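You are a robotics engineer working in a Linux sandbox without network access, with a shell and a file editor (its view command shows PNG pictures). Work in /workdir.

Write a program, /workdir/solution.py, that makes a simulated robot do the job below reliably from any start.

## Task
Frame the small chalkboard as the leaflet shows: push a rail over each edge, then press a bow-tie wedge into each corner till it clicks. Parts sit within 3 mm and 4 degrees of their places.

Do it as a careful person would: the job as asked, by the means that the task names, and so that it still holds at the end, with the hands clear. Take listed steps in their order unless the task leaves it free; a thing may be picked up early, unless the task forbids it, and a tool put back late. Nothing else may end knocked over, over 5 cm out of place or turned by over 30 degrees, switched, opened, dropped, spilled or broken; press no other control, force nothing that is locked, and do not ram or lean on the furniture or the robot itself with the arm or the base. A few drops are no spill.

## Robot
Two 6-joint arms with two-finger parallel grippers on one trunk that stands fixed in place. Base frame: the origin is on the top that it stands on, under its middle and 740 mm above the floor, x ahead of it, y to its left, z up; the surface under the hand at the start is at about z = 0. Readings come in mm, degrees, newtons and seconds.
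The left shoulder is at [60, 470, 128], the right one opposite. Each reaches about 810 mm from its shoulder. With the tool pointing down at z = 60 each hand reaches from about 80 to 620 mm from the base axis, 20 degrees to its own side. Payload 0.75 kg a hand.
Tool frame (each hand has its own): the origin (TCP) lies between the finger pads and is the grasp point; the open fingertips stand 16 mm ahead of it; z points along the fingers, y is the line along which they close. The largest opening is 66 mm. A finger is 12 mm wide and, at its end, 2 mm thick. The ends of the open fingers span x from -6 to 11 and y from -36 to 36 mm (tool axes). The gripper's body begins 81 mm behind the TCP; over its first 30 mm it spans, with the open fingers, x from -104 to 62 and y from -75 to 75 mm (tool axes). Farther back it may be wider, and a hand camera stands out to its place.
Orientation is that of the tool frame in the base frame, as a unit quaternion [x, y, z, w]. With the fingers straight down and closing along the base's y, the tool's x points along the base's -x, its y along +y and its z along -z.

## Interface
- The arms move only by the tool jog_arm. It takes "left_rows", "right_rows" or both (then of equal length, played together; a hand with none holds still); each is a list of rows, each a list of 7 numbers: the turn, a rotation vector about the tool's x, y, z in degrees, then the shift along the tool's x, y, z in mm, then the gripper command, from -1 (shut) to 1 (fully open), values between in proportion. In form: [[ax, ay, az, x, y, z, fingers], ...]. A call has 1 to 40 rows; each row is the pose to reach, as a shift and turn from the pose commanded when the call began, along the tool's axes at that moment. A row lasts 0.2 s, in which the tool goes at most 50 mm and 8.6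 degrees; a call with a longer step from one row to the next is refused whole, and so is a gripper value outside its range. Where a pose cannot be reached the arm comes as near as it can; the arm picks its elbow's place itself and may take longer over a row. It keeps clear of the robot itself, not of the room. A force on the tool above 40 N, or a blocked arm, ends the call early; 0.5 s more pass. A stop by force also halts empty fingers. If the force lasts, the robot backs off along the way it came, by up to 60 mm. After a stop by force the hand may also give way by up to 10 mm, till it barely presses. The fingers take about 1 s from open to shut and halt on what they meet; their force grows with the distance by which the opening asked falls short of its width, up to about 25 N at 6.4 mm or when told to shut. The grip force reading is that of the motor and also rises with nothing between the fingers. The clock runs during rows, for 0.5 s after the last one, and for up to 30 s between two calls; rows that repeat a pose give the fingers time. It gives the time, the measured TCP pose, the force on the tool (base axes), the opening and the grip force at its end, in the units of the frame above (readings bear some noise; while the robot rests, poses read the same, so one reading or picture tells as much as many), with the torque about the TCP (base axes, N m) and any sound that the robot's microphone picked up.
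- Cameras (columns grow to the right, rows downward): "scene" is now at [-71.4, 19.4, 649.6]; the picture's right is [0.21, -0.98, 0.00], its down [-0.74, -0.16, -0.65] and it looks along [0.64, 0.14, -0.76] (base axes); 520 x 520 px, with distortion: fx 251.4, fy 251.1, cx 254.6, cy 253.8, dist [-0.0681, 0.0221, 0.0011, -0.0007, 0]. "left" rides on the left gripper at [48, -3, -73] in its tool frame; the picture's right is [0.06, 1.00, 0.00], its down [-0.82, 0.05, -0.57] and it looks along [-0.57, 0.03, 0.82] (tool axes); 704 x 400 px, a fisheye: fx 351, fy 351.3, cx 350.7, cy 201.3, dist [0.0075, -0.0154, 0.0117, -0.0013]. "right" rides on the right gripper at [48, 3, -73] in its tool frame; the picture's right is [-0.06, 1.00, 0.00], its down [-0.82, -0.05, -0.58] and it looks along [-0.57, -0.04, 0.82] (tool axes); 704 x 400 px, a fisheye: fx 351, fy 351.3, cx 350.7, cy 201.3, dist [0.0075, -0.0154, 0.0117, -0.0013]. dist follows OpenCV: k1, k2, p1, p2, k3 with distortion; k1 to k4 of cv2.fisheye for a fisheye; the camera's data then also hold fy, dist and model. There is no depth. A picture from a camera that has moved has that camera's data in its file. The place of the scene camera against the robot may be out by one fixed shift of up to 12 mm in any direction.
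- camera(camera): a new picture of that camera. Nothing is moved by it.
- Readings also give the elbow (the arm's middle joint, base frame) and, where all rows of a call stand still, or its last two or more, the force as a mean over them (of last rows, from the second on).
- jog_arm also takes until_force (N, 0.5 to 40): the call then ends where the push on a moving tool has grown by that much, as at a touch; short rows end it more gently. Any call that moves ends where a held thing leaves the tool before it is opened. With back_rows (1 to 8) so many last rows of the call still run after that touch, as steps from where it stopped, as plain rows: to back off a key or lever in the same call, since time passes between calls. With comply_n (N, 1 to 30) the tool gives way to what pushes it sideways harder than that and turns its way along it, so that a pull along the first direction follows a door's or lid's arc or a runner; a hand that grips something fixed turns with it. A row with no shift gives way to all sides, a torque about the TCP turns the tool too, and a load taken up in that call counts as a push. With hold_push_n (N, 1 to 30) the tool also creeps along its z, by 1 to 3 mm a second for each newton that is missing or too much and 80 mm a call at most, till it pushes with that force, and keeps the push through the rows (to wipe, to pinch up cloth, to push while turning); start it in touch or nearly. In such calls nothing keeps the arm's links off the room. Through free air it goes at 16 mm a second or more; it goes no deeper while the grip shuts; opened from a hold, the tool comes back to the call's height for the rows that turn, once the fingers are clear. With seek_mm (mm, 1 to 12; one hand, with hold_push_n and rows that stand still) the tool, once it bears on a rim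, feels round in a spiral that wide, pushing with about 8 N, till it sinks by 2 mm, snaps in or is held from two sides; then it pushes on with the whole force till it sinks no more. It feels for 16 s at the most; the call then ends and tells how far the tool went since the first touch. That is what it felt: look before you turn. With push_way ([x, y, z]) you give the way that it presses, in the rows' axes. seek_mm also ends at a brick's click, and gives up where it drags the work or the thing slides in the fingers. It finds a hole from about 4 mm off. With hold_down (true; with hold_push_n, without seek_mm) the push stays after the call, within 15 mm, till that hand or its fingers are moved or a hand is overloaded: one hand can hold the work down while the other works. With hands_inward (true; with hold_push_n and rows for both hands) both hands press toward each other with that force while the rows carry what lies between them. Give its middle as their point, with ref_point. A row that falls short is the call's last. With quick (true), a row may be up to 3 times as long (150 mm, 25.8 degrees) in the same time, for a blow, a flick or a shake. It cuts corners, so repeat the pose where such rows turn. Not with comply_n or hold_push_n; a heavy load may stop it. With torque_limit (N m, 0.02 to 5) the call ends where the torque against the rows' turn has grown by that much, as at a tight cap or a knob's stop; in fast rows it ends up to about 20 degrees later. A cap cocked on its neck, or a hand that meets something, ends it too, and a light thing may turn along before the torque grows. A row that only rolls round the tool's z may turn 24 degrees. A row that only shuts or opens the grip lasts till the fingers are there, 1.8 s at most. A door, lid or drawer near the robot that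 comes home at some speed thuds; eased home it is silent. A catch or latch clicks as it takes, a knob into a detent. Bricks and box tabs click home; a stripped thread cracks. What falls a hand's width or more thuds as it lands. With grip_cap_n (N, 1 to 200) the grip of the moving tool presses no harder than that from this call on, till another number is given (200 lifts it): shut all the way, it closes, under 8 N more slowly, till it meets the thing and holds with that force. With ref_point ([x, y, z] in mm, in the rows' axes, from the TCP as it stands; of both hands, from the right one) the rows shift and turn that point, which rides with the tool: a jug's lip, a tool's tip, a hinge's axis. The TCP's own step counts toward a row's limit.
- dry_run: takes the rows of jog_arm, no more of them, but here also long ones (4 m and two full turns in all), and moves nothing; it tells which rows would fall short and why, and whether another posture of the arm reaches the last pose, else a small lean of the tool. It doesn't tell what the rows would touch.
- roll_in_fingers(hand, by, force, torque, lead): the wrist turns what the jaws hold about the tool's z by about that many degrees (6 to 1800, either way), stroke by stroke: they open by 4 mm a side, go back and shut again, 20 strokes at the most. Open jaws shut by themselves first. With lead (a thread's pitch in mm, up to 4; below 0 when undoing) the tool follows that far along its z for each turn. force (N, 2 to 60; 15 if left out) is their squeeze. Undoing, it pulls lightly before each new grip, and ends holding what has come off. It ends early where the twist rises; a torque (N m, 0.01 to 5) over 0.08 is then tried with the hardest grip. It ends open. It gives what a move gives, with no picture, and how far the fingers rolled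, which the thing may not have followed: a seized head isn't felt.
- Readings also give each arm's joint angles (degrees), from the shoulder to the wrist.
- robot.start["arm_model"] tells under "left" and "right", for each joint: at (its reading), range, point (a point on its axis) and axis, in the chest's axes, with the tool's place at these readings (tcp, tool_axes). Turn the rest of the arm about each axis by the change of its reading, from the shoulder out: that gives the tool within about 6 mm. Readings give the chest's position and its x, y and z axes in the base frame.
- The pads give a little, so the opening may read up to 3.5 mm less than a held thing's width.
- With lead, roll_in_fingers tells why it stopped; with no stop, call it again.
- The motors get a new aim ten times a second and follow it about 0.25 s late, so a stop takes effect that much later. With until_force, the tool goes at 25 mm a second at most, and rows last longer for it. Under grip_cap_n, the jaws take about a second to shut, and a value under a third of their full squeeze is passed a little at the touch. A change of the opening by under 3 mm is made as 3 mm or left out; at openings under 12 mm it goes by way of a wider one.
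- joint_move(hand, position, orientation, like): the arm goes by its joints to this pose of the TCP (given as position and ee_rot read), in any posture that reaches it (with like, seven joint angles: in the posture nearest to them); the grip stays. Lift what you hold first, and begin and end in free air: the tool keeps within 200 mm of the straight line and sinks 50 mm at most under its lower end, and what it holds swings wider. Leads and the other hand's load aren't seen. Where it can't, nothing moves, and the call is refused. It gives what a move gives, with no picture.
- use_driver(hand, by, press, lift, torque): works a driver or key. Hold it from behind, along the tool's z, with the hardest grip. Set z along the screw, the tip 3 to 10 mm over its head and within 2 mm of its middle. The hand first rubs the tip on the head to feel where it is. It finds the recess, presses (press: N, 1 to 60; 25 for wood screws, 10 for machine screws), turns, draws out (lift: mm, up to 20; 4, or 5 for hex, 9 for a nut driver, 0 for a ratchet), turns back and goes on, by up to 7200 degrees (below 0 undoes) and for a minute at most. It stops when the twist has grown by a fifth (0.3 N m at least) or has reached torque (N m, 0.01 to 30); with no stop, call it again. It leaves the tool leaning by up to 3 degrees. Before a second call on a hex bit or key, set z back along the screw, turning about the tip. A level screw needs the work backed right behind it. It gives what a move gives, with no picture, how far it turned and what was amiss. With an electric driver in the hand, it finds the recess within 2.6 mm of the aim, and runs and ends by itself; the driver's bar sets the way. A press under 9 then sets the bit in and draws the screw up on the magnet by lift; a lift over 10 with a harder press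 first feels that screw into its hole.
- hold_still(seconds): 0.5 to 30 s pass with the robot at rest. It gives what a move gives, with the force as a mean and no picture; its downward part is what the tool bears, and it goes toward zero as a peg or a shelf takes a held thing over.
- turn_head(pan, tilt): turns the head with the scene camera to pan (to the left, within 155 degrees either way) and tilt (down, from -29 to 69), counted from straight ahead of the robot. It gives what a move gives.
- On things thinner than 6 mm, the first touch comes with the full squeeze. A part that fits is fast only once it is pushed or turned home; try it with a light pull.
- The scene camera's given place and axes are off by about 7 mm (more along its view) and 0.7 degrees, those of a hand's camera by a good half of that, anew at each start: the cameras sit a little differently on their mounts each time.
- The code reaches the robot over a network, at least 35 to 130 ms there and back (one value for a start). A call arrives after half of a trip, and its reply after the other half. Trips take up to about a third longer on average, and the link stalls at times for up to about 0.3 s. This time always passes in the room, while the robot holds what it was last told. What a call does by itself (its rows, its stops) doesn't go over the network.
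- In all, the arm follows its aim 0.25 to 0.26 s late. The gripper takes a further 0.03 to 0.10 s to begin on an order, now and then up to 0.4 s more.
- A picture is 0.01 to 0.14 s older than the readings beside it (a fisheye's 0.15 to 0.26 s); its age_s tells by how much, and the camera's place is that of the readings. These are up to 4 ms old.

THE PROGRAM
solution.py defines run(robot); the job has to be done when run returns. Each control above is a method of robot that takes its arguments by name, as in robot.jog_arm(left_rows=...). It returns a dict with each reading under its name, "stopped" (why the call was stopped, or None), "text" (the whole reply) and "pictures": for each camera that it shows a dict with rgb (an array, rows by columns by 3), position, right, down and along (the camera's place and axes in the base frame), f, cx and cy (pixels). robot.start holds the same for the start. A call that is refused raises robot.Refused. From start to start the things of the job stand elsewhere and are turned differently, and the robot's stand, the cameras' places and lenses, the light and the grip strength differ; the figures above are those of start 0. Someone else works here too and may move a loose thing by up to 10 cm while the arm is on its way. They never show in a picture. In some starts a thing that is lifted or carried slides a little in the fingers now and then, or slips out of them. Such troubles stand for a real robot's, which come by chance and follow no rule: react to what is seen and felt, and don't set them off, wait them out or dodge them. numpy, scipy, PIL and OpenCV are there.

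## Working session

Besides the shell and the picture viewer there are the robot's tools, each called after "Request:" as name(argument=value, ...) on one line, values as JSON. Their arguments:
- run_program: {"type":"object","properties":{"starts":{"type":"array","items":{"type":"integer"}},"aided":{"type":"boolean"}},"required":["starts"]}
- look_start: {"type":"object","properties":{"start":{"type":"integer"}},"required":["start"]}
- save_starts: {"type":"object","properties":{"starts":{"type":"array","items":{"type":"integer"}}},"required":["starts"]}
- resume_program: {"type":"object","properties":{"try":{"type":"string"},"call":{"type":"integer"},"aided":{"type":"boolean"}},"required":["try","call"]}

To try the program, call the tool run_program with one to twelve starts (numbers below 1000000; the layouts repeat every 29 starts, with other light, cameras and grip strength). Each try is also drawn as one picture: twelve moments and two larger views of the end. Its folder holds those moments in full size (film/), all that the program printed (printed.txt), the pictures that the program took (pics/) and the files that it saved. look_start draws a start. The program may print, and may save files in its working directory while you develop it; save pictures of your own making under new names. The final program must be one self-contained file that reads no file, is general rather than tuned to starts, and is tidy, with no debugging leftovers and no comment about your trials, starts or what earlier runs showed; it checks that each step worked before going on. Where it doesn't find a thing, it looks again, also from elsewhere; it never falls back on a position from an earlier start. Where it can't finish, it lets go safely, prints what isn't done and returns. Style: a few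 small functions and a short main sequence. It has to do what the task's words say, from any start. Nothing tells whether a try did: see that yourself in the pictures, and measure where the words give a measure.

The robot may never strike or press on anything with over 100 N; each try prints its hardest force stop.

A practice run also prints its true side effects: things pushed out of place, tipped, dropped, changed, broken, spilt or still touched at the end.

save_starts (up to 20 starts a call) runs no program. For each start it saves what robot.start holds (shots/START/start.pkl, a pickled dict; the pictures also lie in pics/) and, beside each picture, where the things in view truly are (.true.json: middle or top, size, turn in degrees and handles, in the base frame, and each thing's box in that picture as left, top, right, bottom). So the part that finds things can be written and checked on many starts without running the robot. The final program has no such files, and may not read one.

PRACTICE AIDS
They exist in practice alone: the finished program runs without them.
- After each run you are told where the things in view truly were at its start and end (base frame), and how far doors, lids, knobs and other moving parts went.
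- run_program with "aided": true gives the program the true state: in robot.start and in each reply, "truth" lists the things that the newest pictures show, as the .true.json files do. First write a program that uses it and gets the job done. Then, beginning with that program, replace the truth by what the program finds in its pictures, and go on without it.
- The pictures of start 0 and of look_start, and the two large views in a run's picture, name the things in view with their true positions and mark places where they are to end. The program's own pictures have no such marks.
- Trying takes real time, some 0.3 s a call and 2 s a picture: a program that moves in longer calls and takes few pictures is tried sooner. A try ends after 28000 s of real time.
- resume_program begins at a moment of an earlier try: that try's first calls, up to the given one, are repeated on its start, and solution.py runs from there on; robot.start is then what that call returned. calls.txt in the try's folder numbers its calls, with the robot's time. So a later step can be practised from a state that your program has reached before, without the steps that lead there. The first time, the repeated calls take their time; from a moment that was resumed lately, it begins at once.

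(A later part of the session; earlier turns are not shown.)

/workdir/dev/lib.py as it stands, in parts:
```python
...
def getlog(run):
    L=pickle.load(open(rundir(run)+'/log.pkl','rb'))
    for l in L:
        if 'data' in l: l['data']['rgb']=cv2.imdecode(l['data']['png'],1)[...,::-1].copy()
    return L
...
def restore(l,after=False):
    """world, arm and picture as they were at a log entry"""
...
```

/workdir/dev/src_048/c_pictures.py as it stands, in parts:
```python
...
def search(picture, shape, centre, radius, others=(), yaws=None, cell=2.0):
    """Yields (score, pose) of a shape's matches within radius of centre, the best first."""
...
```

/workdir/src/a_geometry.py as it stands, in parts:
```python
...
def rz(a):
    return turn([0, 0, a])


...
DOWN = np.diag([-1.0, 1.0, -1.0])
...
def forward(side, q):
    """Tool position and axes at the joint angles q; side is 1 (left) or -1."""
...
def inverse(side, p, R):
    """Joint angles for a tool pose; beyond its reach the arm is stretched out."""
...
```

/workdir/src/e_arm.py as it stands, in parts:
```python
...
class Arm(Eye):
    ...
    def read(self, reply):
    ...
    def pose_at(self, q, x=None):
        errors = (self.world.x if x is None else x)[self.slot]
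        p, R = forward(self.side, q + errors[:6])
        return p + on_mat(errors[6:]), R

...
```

```bash
cd /workdir; awk '$1>=1046 && $1<=1204' runs/055_start27/trace.txt | grep -v 'lined up\|measure True\|\. move True\|release' | cut -c1-200; cd dev; python - <<'E'
from lib import *
L=getlog('55/27')
print([(l['call']) for l in L if 1050<l['call']<1170])
E
```

```text
1046      look left W[466.72 208.36 132.75]
1047        measure False [0.66 0.22] W[466.72 208.36 132.75] jit 0.11 0.04
1047        !! look Trouble('a part is not where it was')
1047      !! press Trouble('a part is not where it was')
1047    !! fit_wedge Trouble('a part is not where it was')
1047  let_go right
1047  let_go left
1049  recover 
1049    locate left W[466.72 208.36 132.75]
1060     -> ([[-0.64, -0.44, -0.63], [0.77, -0.43, -0.48], [-0.06, -0.79, 0.61]], array([468.31, 211.47,  18.72])) 1.5s
1060    lay_flat left W[466.76 208.38 132.76] y-50l3s-52 [468.31 211.47  18.72]
1064      grasp left [460.25 206.26  38.38] y-140l0s3 28
1070      set_down left [200.1  -10.79  24.14] y-150l32s-0
1074    locate left W[198.35 -12.23 119.89]
1085     -> ([[0.54, 0.81, 0.24], [-0.84, 0.53, 0.09], [-0.05, -0.25, 0.97]], array([196.18, -14.31,   2.32])) 1.5s
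1085    lay_flat left W[198.31 -12.23 119.89] y123l3s-14 [196.18 -14.31   2.32]
1089      grasp left [194.88 -16.46  24.47] y-147l0s-3 28
1096      set_down left [204.68  -8.14  20.92] y30l-14s0
1100    locate left W[198.08 -12.81 120.27]
1111     -> ([[-0.52, -0.83, 0.21], [0.85, -0.51, 0.13], [-0.0, 0.25, 0.97]], array([199.59, -11.92,   1.79])) 1.6s
1111    lay_flat left W[198.06 -12.8  120.27] y-59l0s14 [199.59 -11.92   1.79]
1116      grasp left [204.47  -8.93  23.97] y31l0s-0 28
1122      set_down left [198.09 -11.95  22.91] y30l14s-0
1126    locate left W[197.84 -13.21 119.99]
1137     -> ([[-0.53, -0.83, 0.2], [0.85, -0.51, 0.15], [-0.02, 0.25, 0.97]], array([196.42, -13.33,   1.7 ])) 1.6s
1137    lay_flat left W[197.83 -13.2  119.99] y-58l1s14 [196.42 -13.33   1.7 ]
1142      grasp left [201.04  -9.88  23.87] y32l0s-1 28
1148      set_down left [198.02 -11.99  22.91] y30l14s0
1152    locate left W[197.69 -10.49 119.8 ]
1163     -> ([[-0.53, -0.81, 0.25], [0.85, -0.51, 0.14], [0.01, 0.28, 0.96]], array([197.09, -13.07,   1.57])) 1.7s
1163    lay_flat left W[197.67 -10.49 119.8 ] y-58l-1s16 [197.09 -13.07   1.57]
1168      grasp left [202.33 -10.17  23.68] y32l0s1 28
1174      set_down left [197.55 -12.26  22.9 ] y30l16s-0
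1178    locate left W[196.83 -12.89 119.74]
1189     -> ([[-0.51, -0.84, 0.19], [0.86, -0.49, 0.13], [-0.02, 0.23, 0.97]], array([195.78, -14.19,   2.  ])) 1.7s
1189    lay_flat left W[196.81 -12.89 119.74] y-59l1s14 [195.78 -14.19   2.  ]
1194      grasp left [200.44 -10.98  24.2 ] y31l0s-1 28
1200      set_down left [198.24 -11.86  22.91] y30l14s-0
1204    !! recover Trouble('a fallen part could not be laid flat')
1204  let_go right
1204  let_go left
[1053, 1056, 1060, 1078, 1081, 1085, 1104, 1107, 1111, 1130, 1133, 1137, 1156, 1159, 1163]
```

```bash
cd /workdir/dev; cat > t55.py <<'E'
import glob,re,numpy as np,sys
def arr(s): return np.array(s.split(),float)
for f in sorted(sum([glob.glob('/workdir/runs/%03d_*/trace.txt'%int(a)) for a in sys.argv[1:]],[])):
    L=open(f).read().split('\n'); out=[]; insink=False
    for l in L:
        m=re.search(r'sink left \[([^\]]*)\]',l)
        if m: insink=True; h=arr(m.group(1))[2]-17.9
        if '. bow' in l:
            B=re.findall(r'(s?)\[([^\]]*)\] F(\S+)',l); c=[arr(b[1])[2] for b in B if float(b[2])>4.5]
            out.append(('h%.1f c%s e%.1f'%(h,'%.1f'%c[0] if c else '-',arr(B[-1][1])[2])) if insink else 'P%s>%.1f |'%('%.1f'%c[0] if c else '-',arr(B[-1][1])[2])); insink=False
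    print(f[14:25],*out)
E
python t55.py 43 48 55 | cut -c1-260; python - <<'E'
from lib import *
for l in getlog('55/27'):
    if l['arm']=='left' and l['tag'] in('look','carry','close_corner') and 340<l['call']<750 and 'x1' in l:
        W,A,P=restore(l,True); q=inverse(1,np.array([454,215,40.]),rz(-135)@DOWN); q2=inverse(1,np.array([190,-14,22.]),rz(-179)@DOWN)
        print(l['call'],l['tag'],A.pose_at(q)[0]-forward(1,q)[0],A.pose_at(q2)[0]-forward(1,q2)[0],W.x[A.slot][8:11])
E
```

```text
043_start10 h3.3 c19.9 e17.9 P26.5>25.4 | h4.8 c- e17.3 P26.6>25.5 | h3.5 c20.4 e18.0 P27.1>26.0 | h4.8 c- e18.8 P25.6>25.6 |
043_start11 h4.4 c- e17.8 P25.9>24.7 | h7.1 c21.4 e14.2 P26.0>24.6 | h4.7 c- e18.2 P25.9>24.6 | h4.0 c- e17.5 P25.8>24.9 |
043_start12 h7.9 c19.9 e18.5 P26.2>25.6 | h2.7 c19.3 e19.4 P26.8>25.9 | h4.5 c- e18.0 P27.9>26.6 | h2.6 c- e18.8 P27.1>25.7 |
043_start13 h4.2 c19.4 e17.6 P26.1>24.9 | h5.0 c- e17.6 P26.3>25.2 | h3.4 c22.3 e22.2 h3.4 c22.2 e22.2 h3.4 c22.4 e22.1 h3.4 c22.0 e22.0 h3.4 c20.7 e19.8 h5.4 c22.0 e21.8 h5.5 c20.1 e16.7 P26.3>25.4 | h3.3 c20.6 e17.5 P26.0>25.0 |
043_start14 h4.4 c- e17.8 P27.1>25.7 |
043_start15
043_start16
043_start6/ h5.1 c- e17.4 P27.5>26.2 | h3.1 c20.3 e18.1 P26.6>25.5 | h3.4 c18.2 e18.2 P31.3>24.5 | h2.9 c19.7 e18.7 P26.8>25.8 |
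048_start14 h6.4 c- e17.8 P26.7>25.6 | h8.9 c- e18.3 P26.0>24.9 | h7.2 c- e16.7 P26.4>25.2 | h3.7 c19.6 e17.8 P26.8>25.4 |
048_start15
048_start16 h4.3 c22.5 e22.5 h4.4 c- e17.6 P26.6>25.2 | h4.6 c- e17.0 P25.4>24.0 |
048_start21 h4.7 c18.6 e18.6 P26.4>24.9 | h3.7 c21.9 e18.1 P26.1>25.1 | h5.2 c- e18.7 P26.6>25.6 |
048_start26 h4.5 c- e17.9 P25.5>24.6 | h4.8 c21.1 e16.9 P26.1>24.7 | h7.9 c- e17.7 P27.0>25.2 | h5.2 c22.1 e21.5 h4.9 c- e18.7 P26.3>25.2 |
048_start28 h5.2 c- e15.7 P26.0>24.9 | h6.4 c19.7 e14.3 P26.4>24.6 | h4.7 c22.2 e16.8 P26.6>25.6 | h7.9 c21.9 e21.3 h8.0 c- e18.1 P26.2>25.3 |
055_start17 h4.8 c- e16.2 P26.6>25.4 | h4.1 c- e17.0 P25.7>24.9 | h4.0 c20.1 e16.7 P25.8>24.9 | h4.7 c19.2 e16.2 P26.2>25.1 |
055_start18 h8.0 c19.7 e17.7 P26.2>25.1 | h6.0 c- e17.4 P26.9>25.4 | h6.2 c20.9 e18.2 P27.2>26.1 | h4.6 c20.1 e16.7 P26.9>25.5 |
055_start19 h5.0 c21.5 e17.8 P26.8>25.3 | h3.7 c18.8 e18.8 P26.0>24.9 | h4.0 c18.7 e18.7 P25.8>24.1 | h1.9 c19.1 e19.0 P26.1>25.1 |
055_start20 h5.5 c20.0 e20.0 h5.3 c19.7 e19.7 h5.2 c- e18.4 P31.8>24.9 | h4.5 c- e18.7 P26.0>25.0 | h7.7 c- e18.4 P26.7>25.3 | h5.3 c- e17.5 P26.2>25.2 |
055_start22 h4.6 c- e18.7 P25.7>24.5 | h7.2 c- e15.4 P26.1>24.6 | h8.5 c- e18.5 P26.3>24.7 | h4.5 c24.8 e24.6 h7.1 c19.8 e18.5 P26.2>24.9 |
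055_start23 h5.2 c- e17.6 P26.5>25.0 | h3.5 c21.8 e18.6 P26.5>24.6 | h2.5 c21.8 e18.4 P26.6>25.2 | h7.3 c22.1 e19.8 h4.9 c- e18.7 P26.7>25.2 |
055_start24 h6.3 c- e16.1 P26.2>24.8 | h6.1 c21.6 e21.2 h6.1 c22.2 e21.7 h6.0 c21.9 e21.6 h5.8 c- e17.1 P25.7>24.6 | h3.9 c21.3 e20.6 h3.6 c- e17.9 P25.8>24.4 | h6.0 c20.1 e17.5 P26.0>24.9 |
055_start25 h5.1 c- e16.9 P26.1>25.4 | h4.8 c- e18.7 P27.6>26.4 | h4.6 c23.4 e23.4 h4.9 c23.0 e18.2 P28.0>26.8 | h5.5 c22.6 e22.0 h5.3 c22.7 e22.6 h5.4 c22.7 e22.6 h5.5 c21.4 e18.8 P27.0>25.9 |
055_start27 h3.0 c18.5 e18.5 P26.9>26.1 | h3.7 c- e16.5 P25.0>24.1 | h7.3 c- e30.5 h4.2 c- e18.3 P31.6>31.6 | P31.5>31.8 | h3.0 c- e18.8 P31.6>31.7 | P31.5>31.8 | h4.3 c- e18.5 P31.6>31.5 | P31.6>31.4 | h4.5 c19.5 e19.4
055_start44
348 close_corner [ 3.8  -3.17 -2.72] [ 2.82 -5.96 -2.98] [ 1.05  0.99 -4.  ]
357 look [ 3.79 -3.16 -2.72] [ 2.84 -5.96 -2.99] [ 1.04  1.   -3.99]
367 carry [ 3.79 -3.16 -2.72] [ 2.84 -5.96 -2.98] [ 1.04  1.   -3.99]
389 look [ 3.79 -3.18 -2.73] [ 2.81 -5.95 -2.99] [ 1.04  0.99 -4.  ]
410 close_corner [ 3.72 -3.23 -2.73] [ 2.72 -5.86 -2.98] [ 1.02  1.03 -3.98]
414 look [ 3.71 -3.24 -2.69] [ 2.71 -5.83 -2.94] [ 1.02  1.03 -3.94]
423 look [ 3.7  -3.25 -2.67] [ 2.73 -5.81 -2.91] [ 1.02  1.04 -3.93]
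427 close_corner [ 3.69 -3.26 -2.64] [ 2.71 -5.79 -2.88] [ 1.02  1.04 -3.9 ]
435 look [ 3.69 -3.22 -2.65] [ 2.74 -5.8  -2.9 ] [ 1.02  1.04 -3.91]
443 carry [ 3.69 -3.22 -2.64] [ 2.75 -5.8  -2.88] [ 1.02  1.04 -3.91]
464 look [ 3.69 -3.16 -2.65] [ 2.8  -5.82 -2.89] [ 1.02  1.03 -3.92]
482 close_corner [ 3.72 -3.15 -2.64] [ 2.86 -5.82 -2.88] [ 1.03  1.03 -3.92]
490 look [ 3.66 -3.19 -2.69] [ 2.81 -5.81 -2.93] [ 1.    1.07 -3.97]
500 carry [ 3.66 -3.19 -2.67] [ 2.81 -5.81 -2.91] [ 1.    1.06 -3.95]
553 close_corner [ 3.66 -3.2  -2.6 ] [ 2.75 -5.81 -2.84] [ 1.    1.08 -3.92]
561 look [ 3.66 -3.21 -2.61] [ 2.74 -5.81 -2.85] [ 1.    1.08 -3.92]
569 carry [ 3.66 -3.21 -2.6 ] [ 2.74 -5.81 -2.84] [ 0.99  1.08 -3.92]
590 look [ 3.7  -3.21 -2.58] [ 2.73 -5.86 -2.83] [ 1.    1.06 -3.9 ]
625 look [ 3.69 -3.18 -2.57] [ 2.77 -5.87 -2.82] [ 1.    1.06 -3.9 ]
702 close_corner [ 3.69 -3.19 -2.49] [ 2.75 -5.85 -2.73] [ 0.99  1.03 -3.86]
710 look [ 3.68 -3.19 -2.49] [ 2.75 -5.85 -2.74] [ 0.99  1.03 -3.86]
719 carry [ 3.68 -3.19 -2.49] [ 2.74 -5.85 -2.73] [ 0.99  1.03 -3.86]
741 look [ 3.71 -3.19 -2.47] [ 2.74 -5.89 -2.72] [ 0.99  1.02 -3.85]
```

```bash
cd /workdir; ls; wc -l src/*; cat src/e_arm.py
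```

```text
__pycache__
build.sh
dev
pics
runs
shots
solution.py
src
start0
  102 src/a_geometry.py
   85 src/b_shapes.py
  176 src/c_pictures.py
  187 src/d_world.py
  271 src/e_arm.py
  136 src/f_finding.py
  248 src/g_handling.py
  142 src/h_fallen.py
  183 src/i_job.py
   45 src/j_main.py
 1575 total
# ---------------------------------------------------------------- arms

def short_steps(poses):
    """The poses after the first, with more put in where a step is too long for one row."""
    for (p0, R0), (p1, R1) in zip(poses, poses[1:]):
        spin = rotvec(R1 @ R0.T)
        n = int(max(norm(p1 - p0) / 48, norm(spin) / 8.3)) + 1
        yield from ((p0 + (p1 - p0) * k, turn(spin * k) @ R0) for k in np.arange(1, n + 1) / n)


class Arm(Eye):
    """An arm with its camera. Poses are true ones: the readings plus the calibrated errors."""

    def __init__(self, world, name):
        self.world, self.robot, self.name = world, world.robot, name
        self.side = 1 if name == 'left' else -1
        self.base = on_mat(SHOULDER * [1, self.side, 1])
        # Errors of the six joints, of the shoulder's place, and of the camera's place and axes.
        self.slot = world.add([2.5] * 6 + [3.0] * 2 + [3.0, 3.0, 7.0] + [0.5] * 3)
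        self.grip, self.holding, self.calibrated = 1.0, False, False
        self.read(self.robot.start)
        self.command = self.reading
        picture = Picture(self.robot.start['pictures'][name])
        p, R = self.reading
        self.mount = np.array([47.6, -2.9 * self.side, -73.1]), R.T @ picture.R

    def read(self, reply):
        self.reply = reply
        self.reading = (np.array(reply[self.name + '_position'], float),
                        Rotation.from_quat(reply[self.name + '_ee_rot']).as_matrix())
        self.q = inverse(self.side, *self.reading)
        self.width = reply[self.name + '_gripper_width']
        self.force = np.array(reply[self.name + '_ft_force'], float)
        self.world.clicks += 'snap' in reply.get('text', '')

    def pose_at(self, q, x=None):
        errors = (self.world.x if x is None else x)[self.slot]
        p, R = forward(self.side, q + errors[:6])
        return p + on_mat(errors[6:]), R

    def pose(self, x=None):
        return self.pose_at(self.q, x)

    def joints(self, p, R):
        """The joint readings at which the tool is truly at this pose."""
        errors = self.world.x[self.slot]
        return inverse(self.side, p - on_mat(errors[6:]), R) - errors[:6]

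    def camera_in_hand(self, x=None):
        errors = (self.world.x if x is None else x)[self.slot]
        t, M = self.mount
        return t + M @ errors[8:11], M @ turn(errors[11:])

    def camera(self, x=None):
        (p, R), (t, M) = self.pose(x), self.camera_in_hand(x)
        return p + R @ t, R @ M

    def picture(self, data=None):
        """A picture from the hand with the fingers masked."""
        picture = Picture(data or self.robot.camera(camera=self.name)['pictures'][self.name])
        picture.p, picture.R = self.camera()
        t, M = self.camera_in_hand()
        for sign in (-1, 1):
            h = self.width / 2
            root = [(x, sign * (h + y), z) for x, y, z in
                    [(18, 27, -30), (22, 60, -42), (10, 150, -50), (-40, 150, -50), (-30, 7, -50), (-20, 9, -70)]]
            picture.hide((np.array(finger_tip(sign, self.width) + root) - t) @ M, 4)
        return picture

    def find_fingers(self, pictures):
        """Calibrates the camera's place on the hand by the open fingertips."""
        world = self.world
        picture = Picture({**pictures[0], 'rgb': np.max([data['rgb'] for data in pictures], 0)})

        def placed(x):
            t, M = self.camera_in_hand(x)
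            return [(FINGERS, M.T, M.T @ (x[-3:] - t))]

        x, cov, share, _ = fit(picture, placed, np.append(world.x, np.zeros(3)),
                               block_diag(world.cov, 0.1 * np.eye(3)), 36)
        if share > 0.4:
            world.x, world.cov = x[:-3], cov[:-3, :-3]
        return share > 0.4

    @staticmethod
    def friction(q):
        """How far each joint rests from its command after rising and after falling angles."""
        lever = (ry(q[1]) @ UPPER_ARM)[0] / FOREARM
        return np.array([[-0.1, -0.7 + 0.7 * lever, -0.48, -0.15, -0.22, -0.18],
                         [0.1, 0.9 + 1.3 * lever, 0.44, 0.15, 0.3, 0.22]])

    def rows(self, poses):
        """Rows for a series of poses. Past half a turn, the rotation vector keeps its direction."""
        (p0, R0), spin, rows = self.command, np.zeros(3), []
        for p, R in poses:
            short = rotvec(R0.T @ R)
            spin = min(short, short * (1 - 360 / (norm(short) + 1e-9)), key=lambda vector: norm(vector - spin))
            rows.append([*spin.tolist(), *(R0.T @ (p - p0)).tolist(), self.grip])
        return rows

    @property
    def aim(self):
        return inverse(self.side, *self.command)

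    def send(self, aims, **options):
        """Commands joint angles as they are; tells whether the arm went through all of them."""
        poses = list(short_steps([self.command] + [forward(self.side, aim) for aim in aims]))
        for k in range(0, len(poses), 40):
            self.read(self.robot.jog_arm(**{self.name + '_rows': self.rows(poses[k:k + 40])}, **options))
            if self.reply['stopped'] or 'out of reach' in self.reply['text']:
                self.command = self.reading
                if 'left the tool' in self.reply['text']:
                    self.holding = False
                    raise Trouble('a part slipped out of the fingers')
                return False
            self.command = poses[k:k + 40][-1]
        return True

    def path(self, goals, step):
        """Joint readings along straight lines through the goals (p, R)."""
        p0, q0, path = self.pose()[0], self.q, []
        for p, R in goals:
            q1 = self.joints(p, R)
            n = int(max(norm(p - p0) / step, abs(q1 - q0).max() * 5 / step)) + 1
            path += [self.joints(p0 + (p - p0) * k, self.pose_at(q0 + (q1 - q0) * k)[1])
                     for k in np.arange(1, n + 1) / n]
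            p0, q0 = p, q1
        return path

    def at_ease(self, q):
        """The command under which the joints stay at q with nothing pulling on them."""
        return q - self.friction(q).mean(0)

    def move(self, *goals, step=25.0, until_force=None):
        """Goes through the goals with each joint's friction allowed for.

        A move in free air ends at ease, and its miss corrects what is taken to be the robot's command."""
        start = last = self.q
        lag, aims = self.q - self.aim, []
        for q in self.path(goals, step):
            needed = np.where(q > last, *self.friction(q))
            moves = abs(q - last) > 0.05 + 0.1 * abs(needed - lag)
            lag, last = np.where(moves, needed, lag), np.where(moves, q, last)
            aims.append(last - lag)
        if until_force:
            self.send(aims + aims[-1:], until_force=until_force)
        elif self.send(aims + 3 * aims[-1:] + [self.at_ease(last)]):
            self.command = forward(self.side, self.aim + 0.4 * np.clip(self.q - last, -1, 1) * (last != start))

    def reach(self, p, R, within):
        """Goes to a pose in free air, and corrects what it misses by unless it has come down on something."""
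        for _ in range(4):
            self.move((p, R), step=10)
            miss = self.pose()[0] - p
            if norm(miss * [1, 1, 0.4]) < within:
                return
            if self.reply['stopped'] or miss[2] > 5 and self.force[2] > 12:
                break
        raise Trouble(f'the {self.name} hand does not get where it is to go')

    def place(self, point, turns=0):
        """Where a point of the hand is, or would be after some turns of the joints."""
        p, R = self.pose_at(self.q + turns)
        return p + R @ point

    def line_up(self, point, target, within):
        """Turns the wrist till bowing the shoulder would take a point of the hand through a target.

        The joints stick in short moves, so each correction takes a run-up and ends at ease."""
        joints = np.eye(6)[[1, 3, 4]]
        for _ in range(10):
            rates = np.array([self.place(point, 0.1 * joint) - self.place(point) for joint in joints]) / 0.1
            turns = np.linalg.solve(rates.T, target - self.place(point))
            off = (abs(turns) * norm(rates) > within) * [0, 1, 1]
            if not off.any():
                return
            aim = self.aim + 0.7 * (turns * off) @ joints
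            self.send([aim + k * off @ joints for k in (-1.3, -1.3, -1.3, -0.5, 0.25, 0.25, 0.25, 0.25, 0, 0)])

    def nudge(self, point, shift):
        """Moves a point of the hand by (x, y, yaw) with the wrist alone, which is finer than the whole arm."""
        def pose(turns=0):
            return np.append(self.place(point, turns)[:2], bearing(self.pose_at(self.q + turns)[1][:, 1]))

        wrist, goal = np.eye(6)[3:], pose() + shift
        rates = np.array([wrap(pose(0.1 * joint) - pose()) for joint in wrist]) / 0.1
        for _ in range(3):
            lead = (self.aim - self.q)[3:]
            turns = np.clip(lead + 0.7 * np.linalg.solve(rates.T, wrap(goal - pose())), -1.5, 1.5) - lead
            self.send(3 * [self.aim + turns @ wrist])

    def poise(self):
        """Sets the shoulder's command so that the hand is just about to sink."""
        self.send([self.aim + np.eye(6)[1] * (self.q - self.aim - self.friction(self.q)[0])])

    def bow(self, step, count):
        """Lowers the hand by the shoulder alone, on a line that friction cannot bend. Yields after each step."""
        self.poise()
        for _ in range(count):
            yield
            if not self.send(3 * [self.aim + step * np.eye(6)[1]]):
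                break
        yield

    def stir(self):
        """Circles the wrist a little, so that what bears on a slope slides down it."""
        self.send([self.aim + min(k, 2, 16 - k) / 4 * np.array([0, 0, 0, 0.9 * np.cos(a), np.sin(a), 0])
                   for k, a in enumerate(np.arange(17) * np.pi / 4)])

    def ease(self):
        self.send(2 * [self.at_ease(self.q)])

    def open_to(self, width):
        self.grip = float(width / 33 - 1)
        self.send(4 * [self.aim])
        self.holding = self.width > width + 5

    def effort(self, p, R):
        """How awkward a pose is: inf out of reach, high near obstacles and near the arm's limits."""
        q = self.joints(p, R)
        if not (q[1] < 67 and 35 < q[2] < 173 and 12 < q[4] < 122 and abs(q[3]) < 85 and abs(q[5]) < 170):
            return np.inf
        points = np.vstack([HAND_POINTS, self.load.points()]) if self.load else HAND_POINTS
        points = p + points @ R.T
        beside_base = norm((points - self.base)[:, :2]) - 80
        crowding = np.maximum(0, 18 - np.minimum(self.world.room.clearance(points), beside_base))
        too_low = np.maximum(0, 38 - np.delete(points[:, 2], np.flatnonzero(HAND_POINTS[:, 2] > -50)))
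        return (crowding**2).sum() / 18 + too_low.sum() + 0.3 * max(0, 55 - q[2])

    def can_reach(self, p, R):
        """Asks the robot whether the arm would stay clear of itself at a pose, with a little to spare."""
        spare = 8 * rz(bearing(self.base - p))[:, 0]
        rows = self.rows([forward(self.side, q) for q in self.path([(p + spare, R)], 400)])
        return f'row {len(rows)}' not in self.robot.dry_run(**{self.name + '_rows': rows})['text']

    def route(self, p, R):
        """Goals that lead to a pose, by way of open space where the hand or its load needs room to turn."""
        p0, R0 = self.pose()
        unavoidable = min(max(self.effort(p0, R0), self.effort(p, R)), 20)

        def goals(stops):
            return list(zip([*stops, p], (R0, R0, R, R)))

        def rated(stops):
            efforts = np.minimum([self.effort(*self.pose_at(q)) for q in self.path(goals(stops), 45)], 999)
            return efforts.sum() + 0.3 * len(efforts), efforts.max() < unavoidable + 3, stops

        open_space, rng = np.array([230.0, 200.0 * self.side, max(p0[2], p[2])]), np.random.default_rng(0)
        best = min((rated(np.array([p0, p0 + k * (open_space - p0), p + j * (open_space - p)]))
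                    for k in (0, 0.3, 0.7) for j in (0, 0.3, 0.7)), key=lambda option: option[0])
        for _ in range(300):
            if best[1]:
                break
            stops = best[2] + rng.normal(size=3) * [45, 45, 25] * (rng.random((3, 1)) < 0.6)
            stops[:, 2] = stops[:, 2].clip(min(p0[2], p[2]))
            best = min(best, rated(stops), key=lambda option: option[0])
        return goals(best[2])

    def travel(self, p, R):
        self.move(*self.route(p, R))
        if norm(self.pose()[0] - p) > 20:
            raise Trouble(f'the {self.name} arm did not get where it was to go')

    def park(self):
        p, R = self.pose()
        goal = np.array([250.0, 480.0, 290.0] if self.side > 0 else [240.0, -380.0, 260.0])
        if norm(p - goal) > 30:
            drawn_back = p - 0.1 * on_mat(p - self.base)
            self.move((on_mat(p, max(p[2], 55)), R), (on_mat(drawn_back, max(p[2], 170)), R), (goal, DOWN))
```

```bash
cd /workdir; cat src/i_job.py src/j_main.py src/h_fallen.py
```

```text
# ---------------------------------------------------------------- the job

EDGES = (270, 0, 90, 180)
HEAD_VIEWS = [(0, 55), (25, 55), (-25, 55), (0, 42)]
STANDOFF = 14
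OVER_BOARD = 7.5
RAIL_TOP, SOCKET_FLOOR, WEDGE_TOP, CHAMFER = 22, 13, 27, 1.4


def steer(world, rail, along, goal):
    """Grips a rail above the board's level, that far from its middle, and slides it to the pose goal()."""
    arm = use(world.left)
    hold = best_hold(arm, RAIL, rail.pose, [along, 0, OVER_BOARD])
    rail.put(rail.pose, 1.5)
    go_over(arm, rail, hold)
    grasp(arm, *tool_pose(rail.pose, hold, 0), WIDTH[RAIL])
    load, beyond = Load(arm, rail, rz(rail.pose[2]), on_mat(rail.pose)), [-2, 1, 4]
    for _ in range(6):
        world.allow_shift(0.4)
        rail.put(load.pose(), 0.7)
        seen = arm.measure(arm.picture(), 6, rail)
        load = Load(arm, rail, rz(rail.pose[2]), on_mat(rail.pose))
        if not seen or misfit(rail, goal()) < 0.7:
            break
        if misfit(rail, goal()) < 4.5:
            arm.nudge(load.t, wrap(goal() - rail.pose))
        elif beyond:
            arm.move(tool_pose(shifted(goal(), 0, beyond.pop(0)), load.hold(), -0.5), step=2, until_force=20)
            # Gripping anew takes the arm's weight off the rail.
            arm.ease()
            arm.open_to(OPENING[RAIL])
            clasp(arm, WIDTH[RAIL])
    rail.put(load.pose(), 0.7)
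    world.allow_shift(0.5)
    arm.ease()
    arm.open_to(OPENING[RAIL])
    lift(arm)
    look(arm, rail)


def lay_rail(world, edge):
    """Lays a rail before an edge of the board, unless one is there already."""
    survey(world)
    place = world.home(edge, STANDOFF)
    for rail in world.loose(RAIL):
        if misfit(rail, world.home(edge, STANDOFF / 2)) < STANDOFF:
            return rail
    in_the_way = [part for part in world.loose() if covered(part.points(), RAIL, place, 18).any()]
    rail = min(world.loose(RAIL), key=lambda part: (part not in in_the_way, part.pose[1]))
    for part in in_the_way:
        if part is not rail:
            fetch(world, part, [], 0, [])
    arm, _ = fetch(world, rail, [place], 0, [world.left, world.right])
    world.allow_shift(1)
    arm.measure(carry(arm, place, 0), 10)
    set_down(arm, *tool_pose(world.home(edge, STANDOFF), arm.load.hold(), 0))
    look(arm, rail)
    return rail


def fit_rail(world, edge):
    if edge not in world.rails:
        world.rails[edge] = lay_rail(world, edge)
    steer(world, world.rails[edge], 0, lambda: world.home(edge))
    if misfit(world.rails[edge], world.home(edge)) > 3:
        raise Trouble('a rail did not go over its edge')


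def trued(world, corner):
    """The poses in which the two rails of a corner would meet. A rail that has a wedge can only pivot."""
    nominal = shifted(world.home(corner), 90, 2)
    offs = np.array([relative(pocket, nominal)[:2] for pocket in world.pockets(corner)])
    wedged = [(corner + side) % 360 in world.wedges for side in (-90, 90)]
    target = [offs[k, k] if wedged[k] else min(offs[:, k], key=abs) for k in (0, 1)]
    (_, y), (x, _) = target - offs
    one, other = world.meeting(corner)
    moved = rz(nominal[2]) @ [*target, 0]
    return (shifted(one.pose, 0, y / 2, np.degrees(y / 180)) if wedged[0] else world.home(corner) + moved,
            shifted(other.pose, 0, -x / 2, np.degrees(x / 180)) if wedged[1] else world.home(corner + 90) + moved)


def mismatch(world, corner):
    """How badly the two halves of a socket fit each other; a wedge goes in easily up to 1."""
    gap, step, _ = relative(*world.pockets(corner))
    return max(abs(gap) / 1.8, abs(step) / 0.95)


def close_corner(world, corner):
    """Looks at a socket from close by, and moves its rails till the halves meet."""
    arm, rails = use(world.left), world.meeting(corner)
    for _ in range(4):
        socket = world.socket(corner)
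        arm.travel(*hover(*tool_pose(socket, best_hold(arm, WEDGE, socket, RAIL_TOP * UP), 0)))
        arm.open_to(OPENING[WEDGE])
        seen = arm.measure_socket(arm.picture(), corner)
        world.centre_board()
        if seen and mismatch(world, corner) < 1:
            return
        if seen:
            k = np.argmax([misfit(rail, goal) for rail, goal in zip(rails, trued(world, corner))])
            steer(world, rails[k], -58 if k else 58, lambda: trued(world, corner)[k])
        else:
            for rail in rails:
                go_over(arm, rail, best_hold(arm, RAIL, rail.pose, OVER_BOARD * UP))


def sink(arm, point, target):
    """Lowers a point of the hand gently through a target in a socket; tells how far below that it got."""
    def below():
        return target[2] - arm.place(point)[2]

    stirs = 4
    arm.line_up(point, target, 0.35)
    for _ in arm.bow(0.2, 30):
        if below() < -6.5:
            arm.line_up(point, target, 0.45)
        if stirs and arm.force[2] > 5 and -2.5 < below() < 1.8:
            arm.stir()
            stirs -= 1
        if below() > 1.8 or arm.force[2] > (10 if stirs else 5):
            break
    arm.poise()
    return below()


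def insert(arm, corner, goal):
    """Sets the wedge in the hand into a socket."""
    world, load = arm.world, arm.load
    for aim in 0, 0, 0.8, -0.8, 0:
        if not arm.measure_socket(carry(arm, goal, RAIL_TOP), corner) or mismatch(world, corner) > 2:
            raise Trouble('the rails do not meet in a corner')
        socket = world.socket(corner)
        goal = shifted(socket, 0, aim, 180 * (abs(wrap(goal[2] - socket[2])) > 90))
        arm.reach(*tool_pose(goal, load.hold(), RAIL_TOP + 10), within=3)
        if sink(arm, load.t, on_mat(goal, RAIL_TOP - CHAMFER)) > 1:
            return release(arm, SOCKET_FLOOR)
        load.rocking = 4
        lift(arm)
    raise Trouble('a wedge does not go into its socket')


def press(world, corner):
    """Presses a wedge down with a fingertip on each half, harder and harder; tells whether it has clicked."""
    arm, wedge = use(world.left), world.wedges[corner]
    hold = best_hold(arm, WEDGE, wedge.pose, wedge.z * UP)
    go_over(arm, wedge, hold)
    socket, R = world.socket(corner), tool_pose(wedge.pose, hold, 0)[1]
    # Under load the fingertips creep away from the shoulder.
    top = on_mat(socket, WEDGE_TOP) - 0.7 * rz(facing(arm, socket))[:, 0]
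    lowest = TIP - [np.clip(30 * R[2, 0], -5, 5), 0, 0]
    arm.open_to(13)
    arm.reach(top + 9 * UP - R @ lowest, R, within=3)
    arm.line_up(lowest, top, 0.8)
    for _ in arm.bow(0.3, 40):
        if 8 < arm.force[2] < 20 and arm.place(lowest)[2] > WEDGE_TOP + 0.7:
            arm.stir()
        if world.clicks >= len(world.wedges):
            break
    arm.ease()
    lift(arm)
    world.allow_shift(1)
    wedge.put(wedge.pose, 1)
    return world.clicks >= len(world.wedges)


def fit_wedge(world, corner):
    for edge in EDGES:
        wedged = edge in world.wedges or (edge - 90) % 360 in world.wedges
        if edge not in world.rails or not wedged and misfit(world.rails[edge], world.home(edge)) > 7:
            fit_rail(world, edge)
    if corner not in world.wedges:
        close_corner(world, corner)
        survey(world)
        socket = world.socket(corner)
        wedge = min(world.loose(WEDGE), key=lambda part: norm(part.pose[:2] - [330, 330]))
        arm, goal = fetch(world, wedge, [socket, socket + [0, 0, 180]], RAIL_TOP - 6, [world.left])
        insert(arm, corner, goal)
        world.wedges[corner] = wedge
    if not (press(world, corner) or press(world, corner)):
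        world.stray = world.wedges[corner]
        raise Trouble('a wedge did not click')


def let_go(arm):
    """Puts back what the hand still holds and takes the hand away."""
    if arm.load:
        with contextlib.suppress(Trouble):
            if arm.holding:
                lift(arm)
                p, R = arm.load.taken_at
                p = p + (arm.load.origin - R @ arm.load.t - p) * UP
                arm.travel(*hover(p, R))
                set_down(arm, p, R)
    if arm.load:
        arm.load.part.put(arm.load.pose(), 5)
        arm.load = None
    if arm.width < 40:
        arm.open_to(arm.width + 5)
    arm.park()


def attempt(world, step, *arguments):
    """Does a step; after trouble it lets go, finds what went astray and begins the step again."""
    for tries_left in range(7, -1, -1):
        try:
            if world.stray:
                recover(world)
            return step(world, *arguments)
        except Trouble:
            let_go(world.right)
            let_go(world.left)
            if not tries_left:
                raise


def run(robot):
    world = World(robot)
    steps = [('find the board', find_board)]
    steps += [(f'push on rail {k + 1}', fit_rail, edge) for k, edge in enumerate(EDGES)]
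    steps += [(f'press in wedge {k + 1}', fit_wedge, corner) for k, corner in enumerate(EDGES)]
    try:
        while steps:
            attempt(world, *steps[0][1:])
            steps.pop(0)
        world.left.park()
        print('The chalkboard is framed.')
    except (Trouble, robot.Refused) as trouble:
        print(f'Gave up: {trouble}. Not done: ' + ', '.join(step[0] for step in steps))
# ---------------------------------------------------------------- parts that have fallen

def cover(shape, R, t, grid, views):
    """How much of its own colour, less all else, a shape with its middle at t covers in some views of the mat."""
    corners, cell, total = (shape.pieces - shape.middle) @ R.T + t, grid[0, 1, 0] - grid[0, 0, 0], 0
    for eye, colour in views:
        shadows = (eye + (corners - eye) * eye[2] / (eye[2] - corners[..., 2:]))[..., :2]
        mask = np.zeros(colour.shape, np.uint8)
        for shadow in np.int32((shadows - grid[0, 0]) * 16 / cell):
            cv2.fillConvexPoly(mask, cv2.convexHull(shadow), 1, shift=4)
        total += cv2.mean(colour, mask)[0] * cv2.countNonZero(mask) * cell**2
    return total / len(views)


def match_freely(shape, pictures, centre):
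    """The axes and middle of a shape that may lie any way up near centre, or None."""
    size, rng = norm(shape.pieces).max(), np.random.default_rng(0)
    grid = grid_around(centre, 110, 2)
    blobs = {z: np.mean([cv2.blur(np.nan_to_num(picture.from_above(shape.material, grid, z)), (7, 7))
                         for picture in pictures], 0) for z in (8, 16, 24, 32)}
    z = max(blobs, key=lambda z: blobs[z].max())
    t = on_mat(grid.reshape(-1, 2)[blobs[z].argmax()], z)
    grid = grid_around(t, 2 * size + 25, 0.4 + size / 100)
    views = [(picture.p, np.nan_to_num(picture.from_above(shape.material, grid, 0) - 0.5)) for picture in pictures]
    rests = [np.eye(3), rx(90), ry(90)] if shape is WEDGE else [np.eye(3)]
    guesses = [(0, rz(yaw) @ rest, t) for rest in rests for yaw in range(0, 180 if shape is WEDGE else 360, 30)]
    for keep, steps, spread in (6, 120, 1), (3, 300, 0.5), (1, 600, 0.2):
        for k, (best, R, t) in enumerate(guesses):
            for _ in range(steps):
                step = spread * rng.standard_cauchy(6).clip(-6, 6) * (rng.random(6) < 0.4)
                guess = R @ turn(step[:3] * [6, 100 / size, 100 / size]), t + R @ (step[3:] * [size / 10, 1.5, 1.5])
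                score = cover(shape, *guess, grid, views)
                if score > best and guess[1][2] < 45:
                    best, (R, t) = score, guess
            guesses[k] = best, R, t
        guesses = sorted(guesses, key=lambda guess: -guess[0])[:keep]
    score, R, t = guesses[0]
    return (R, t) if score > 0.2 * cv2.contourArea(np.float32(shape.footprint)) else None


def stud_seen(pictures, t, normal):
    """Above zero if the wedge's face with this normal is seen to bear the brass stud, below zero if not."""
    votes = 0
    for picture in pictures:
        if normal @ (picture.p - t) > 0.3 * norm(picture.p - t):
            spot = t + 7 * normal + (np.dstack([grid_around((0, 0), 3, 0.5), np.zeros((13, 13))])) @ picture.R.T
            wood = np.nan_to_num(sample(picture.maps['wood'], picture.pixels((spot - picture.p) @ picture.R)))
            votes += 1 if wood.mean() > 0.05 else -1
    return votes


def locate(arm, part):
    """Looks from three sides for a part that has fallen near its last place; gives its axes and origin, or None."""
    world, target, pictures = arm.world, on_mat(part.pose, 15), []
    arm.open_to(66)
    for lean, side in itertools.product((8, 28), (0, 100, -100, 50, -50, 150, -150)):
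        picture = view(arm, target, facing(arm, target) + side, lean, 210 if part.shape is WEDGE else 280)
        if picture:
            arm.measure(picture, 16)
            picture.p, picture.R = arm.camera()
            for other in world.parts:
                if other.shape is part.shape:
                    picture.hide((other.points() - picture.p) @ picture.R, 2)
            pictures.append(picture)
        if len(pictures) == 3:
            break
    found = len(pictures) > 1 and match_freely(part.shape, pictures, target)
    if found:
        R, t = found
        if part.shape is WEDGE and stud_seen(pictures, t, -R[:, 2]) > stud_seen(pictures, t, R[:, 2]):
            R = R @ rx(180)
        return R, t - R @ part.shape.middle


def grips(shape, R, origin):
    """Tool poses and widths for taking a part by its middle, however it lies."""
    widths = {1: 36, 2: 22} if shape is RAIL else {0: 28, 1: 13}
    for (axis, width), sign, lean in itertools.product(widths.items(), (1, -1), (0, 16, -16, 32, -32)):
        across = sign * R[:, axis]
        if abs(across[2]) < 0.65:
            M = rz(bearing(across) - 90) @ rx(np.degrees(np.arcsin(across[2]))) @ tool_axes(0, lean)
            yield origin + R @ shape.middle - M @ (TIP - 2.5 * UP), M, width


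def puts(arm, part, t, M, spots):
    """The best few (cost, tool pose) for laying a part down that is held at (t, M) in its own frame."""
    tilts = [about(angle) for about in (rx, ry) for angle in range(-180, 180, 5)]
    tilt = max((tilt for tilt in tilts if (tilt @ M)[2, 2] < -0.82), key=lambda tilt: tilt[2, 2])
    hold = tilt @ t - (part.shape.points @ tilt.T)[:, 2].min() * UP, tilt @ M
    left_over, options = np.degrees(np.arccos(tilt[2, 2])), []
    for spot in spots:
        put = tool_pose(spot, hold, 0)
        radial = abs(np.sin(np.radians(bearing(put[1][:, 1]) - facing(arm, spot))))
        options.append((arm.effort(*put) + 0.5 * left_over + 5 * radial * (left_over > 45), put))
    return sorted(options, key=lambda option: option[0])[:3]


def lay_flat(arm, part, axes, origin):
    """Takes a part that lies askew to a free spot, and rights it as far as the wrist can."""
    spots = list(itertools.islice(free_spots(arm.world, part), 48))
    options = [(cost + strain(arm, p, R, width + 9, arm.world.parts) + 3 * (width < 20), p, R, width, put)
               for p, R, width in grips(part.shape, axes, origin)
               for cost, put in puts(arm, part, axes.T @ (p - origin), axes.T @ R, spots)]
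    for cost, p, R, width, put in sorted(options, key=lambda option: option[0]):
        if cost < 150 and arm.can_reach(p, R) and arm.can_reach(*put):
            arm.travel(*hover(p, R))
            arm.open_to(width + 11)
            grasp(arm, p, R, width)
            take(arm, part, axes, origin)
            arm.travel(*hover(*put))
            return set_down(arm, *put)
    raise Trouble('a fallen part is out of reach')


def recover(world):
    """Finds the part that is astray and lays it flat on the mat, unless it sits in a socket."""
    part = world.stray
    world.wedges = {corner: wedge for corner, wedge in world.wedges.items() if wedge is not part}
    for _ in range(6):
        world.parts, part.z = world.others(part), 0.0
        world.allow_shift(2)
        for arm in [world.left, world.right][::1 if part.pose[1] > -30 else -1]:
            found = locate(use(arm), part)
            if found:
                break
        else:
            world.stray = None
            return
        axes, origin = found
        pose = np.append((origin + axes @ part.shape.middle)[:2], bearing(axes[:, 0]))
        sockets = [c for c in world.rails if len(world.rails) == 4 and norm((pose - world.socket(c))[:2]) < 3.5]
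        # A part with nothing to lean on cannot lie at a slant.
        alone = not part.missed and all(other.distance(part.points(pose)).min() > 5 for other in world.parts)
        if axes[2, 2] > 0.8 if alone else axes[2, 2] > 0.975 and origin[2] < (RAIL_TOP - 2 if sockets else 3.5):
            part.put(pose, 3)
            part.z, world.stray = SOCKET_FLOOR * bool(sockets), None
            world.wedges.update({corner: part for corner in sockets})
            return
        lay_flat(arm, part, axes, origin)
    raise Trouble('a fallen part could not be laid flat')
```

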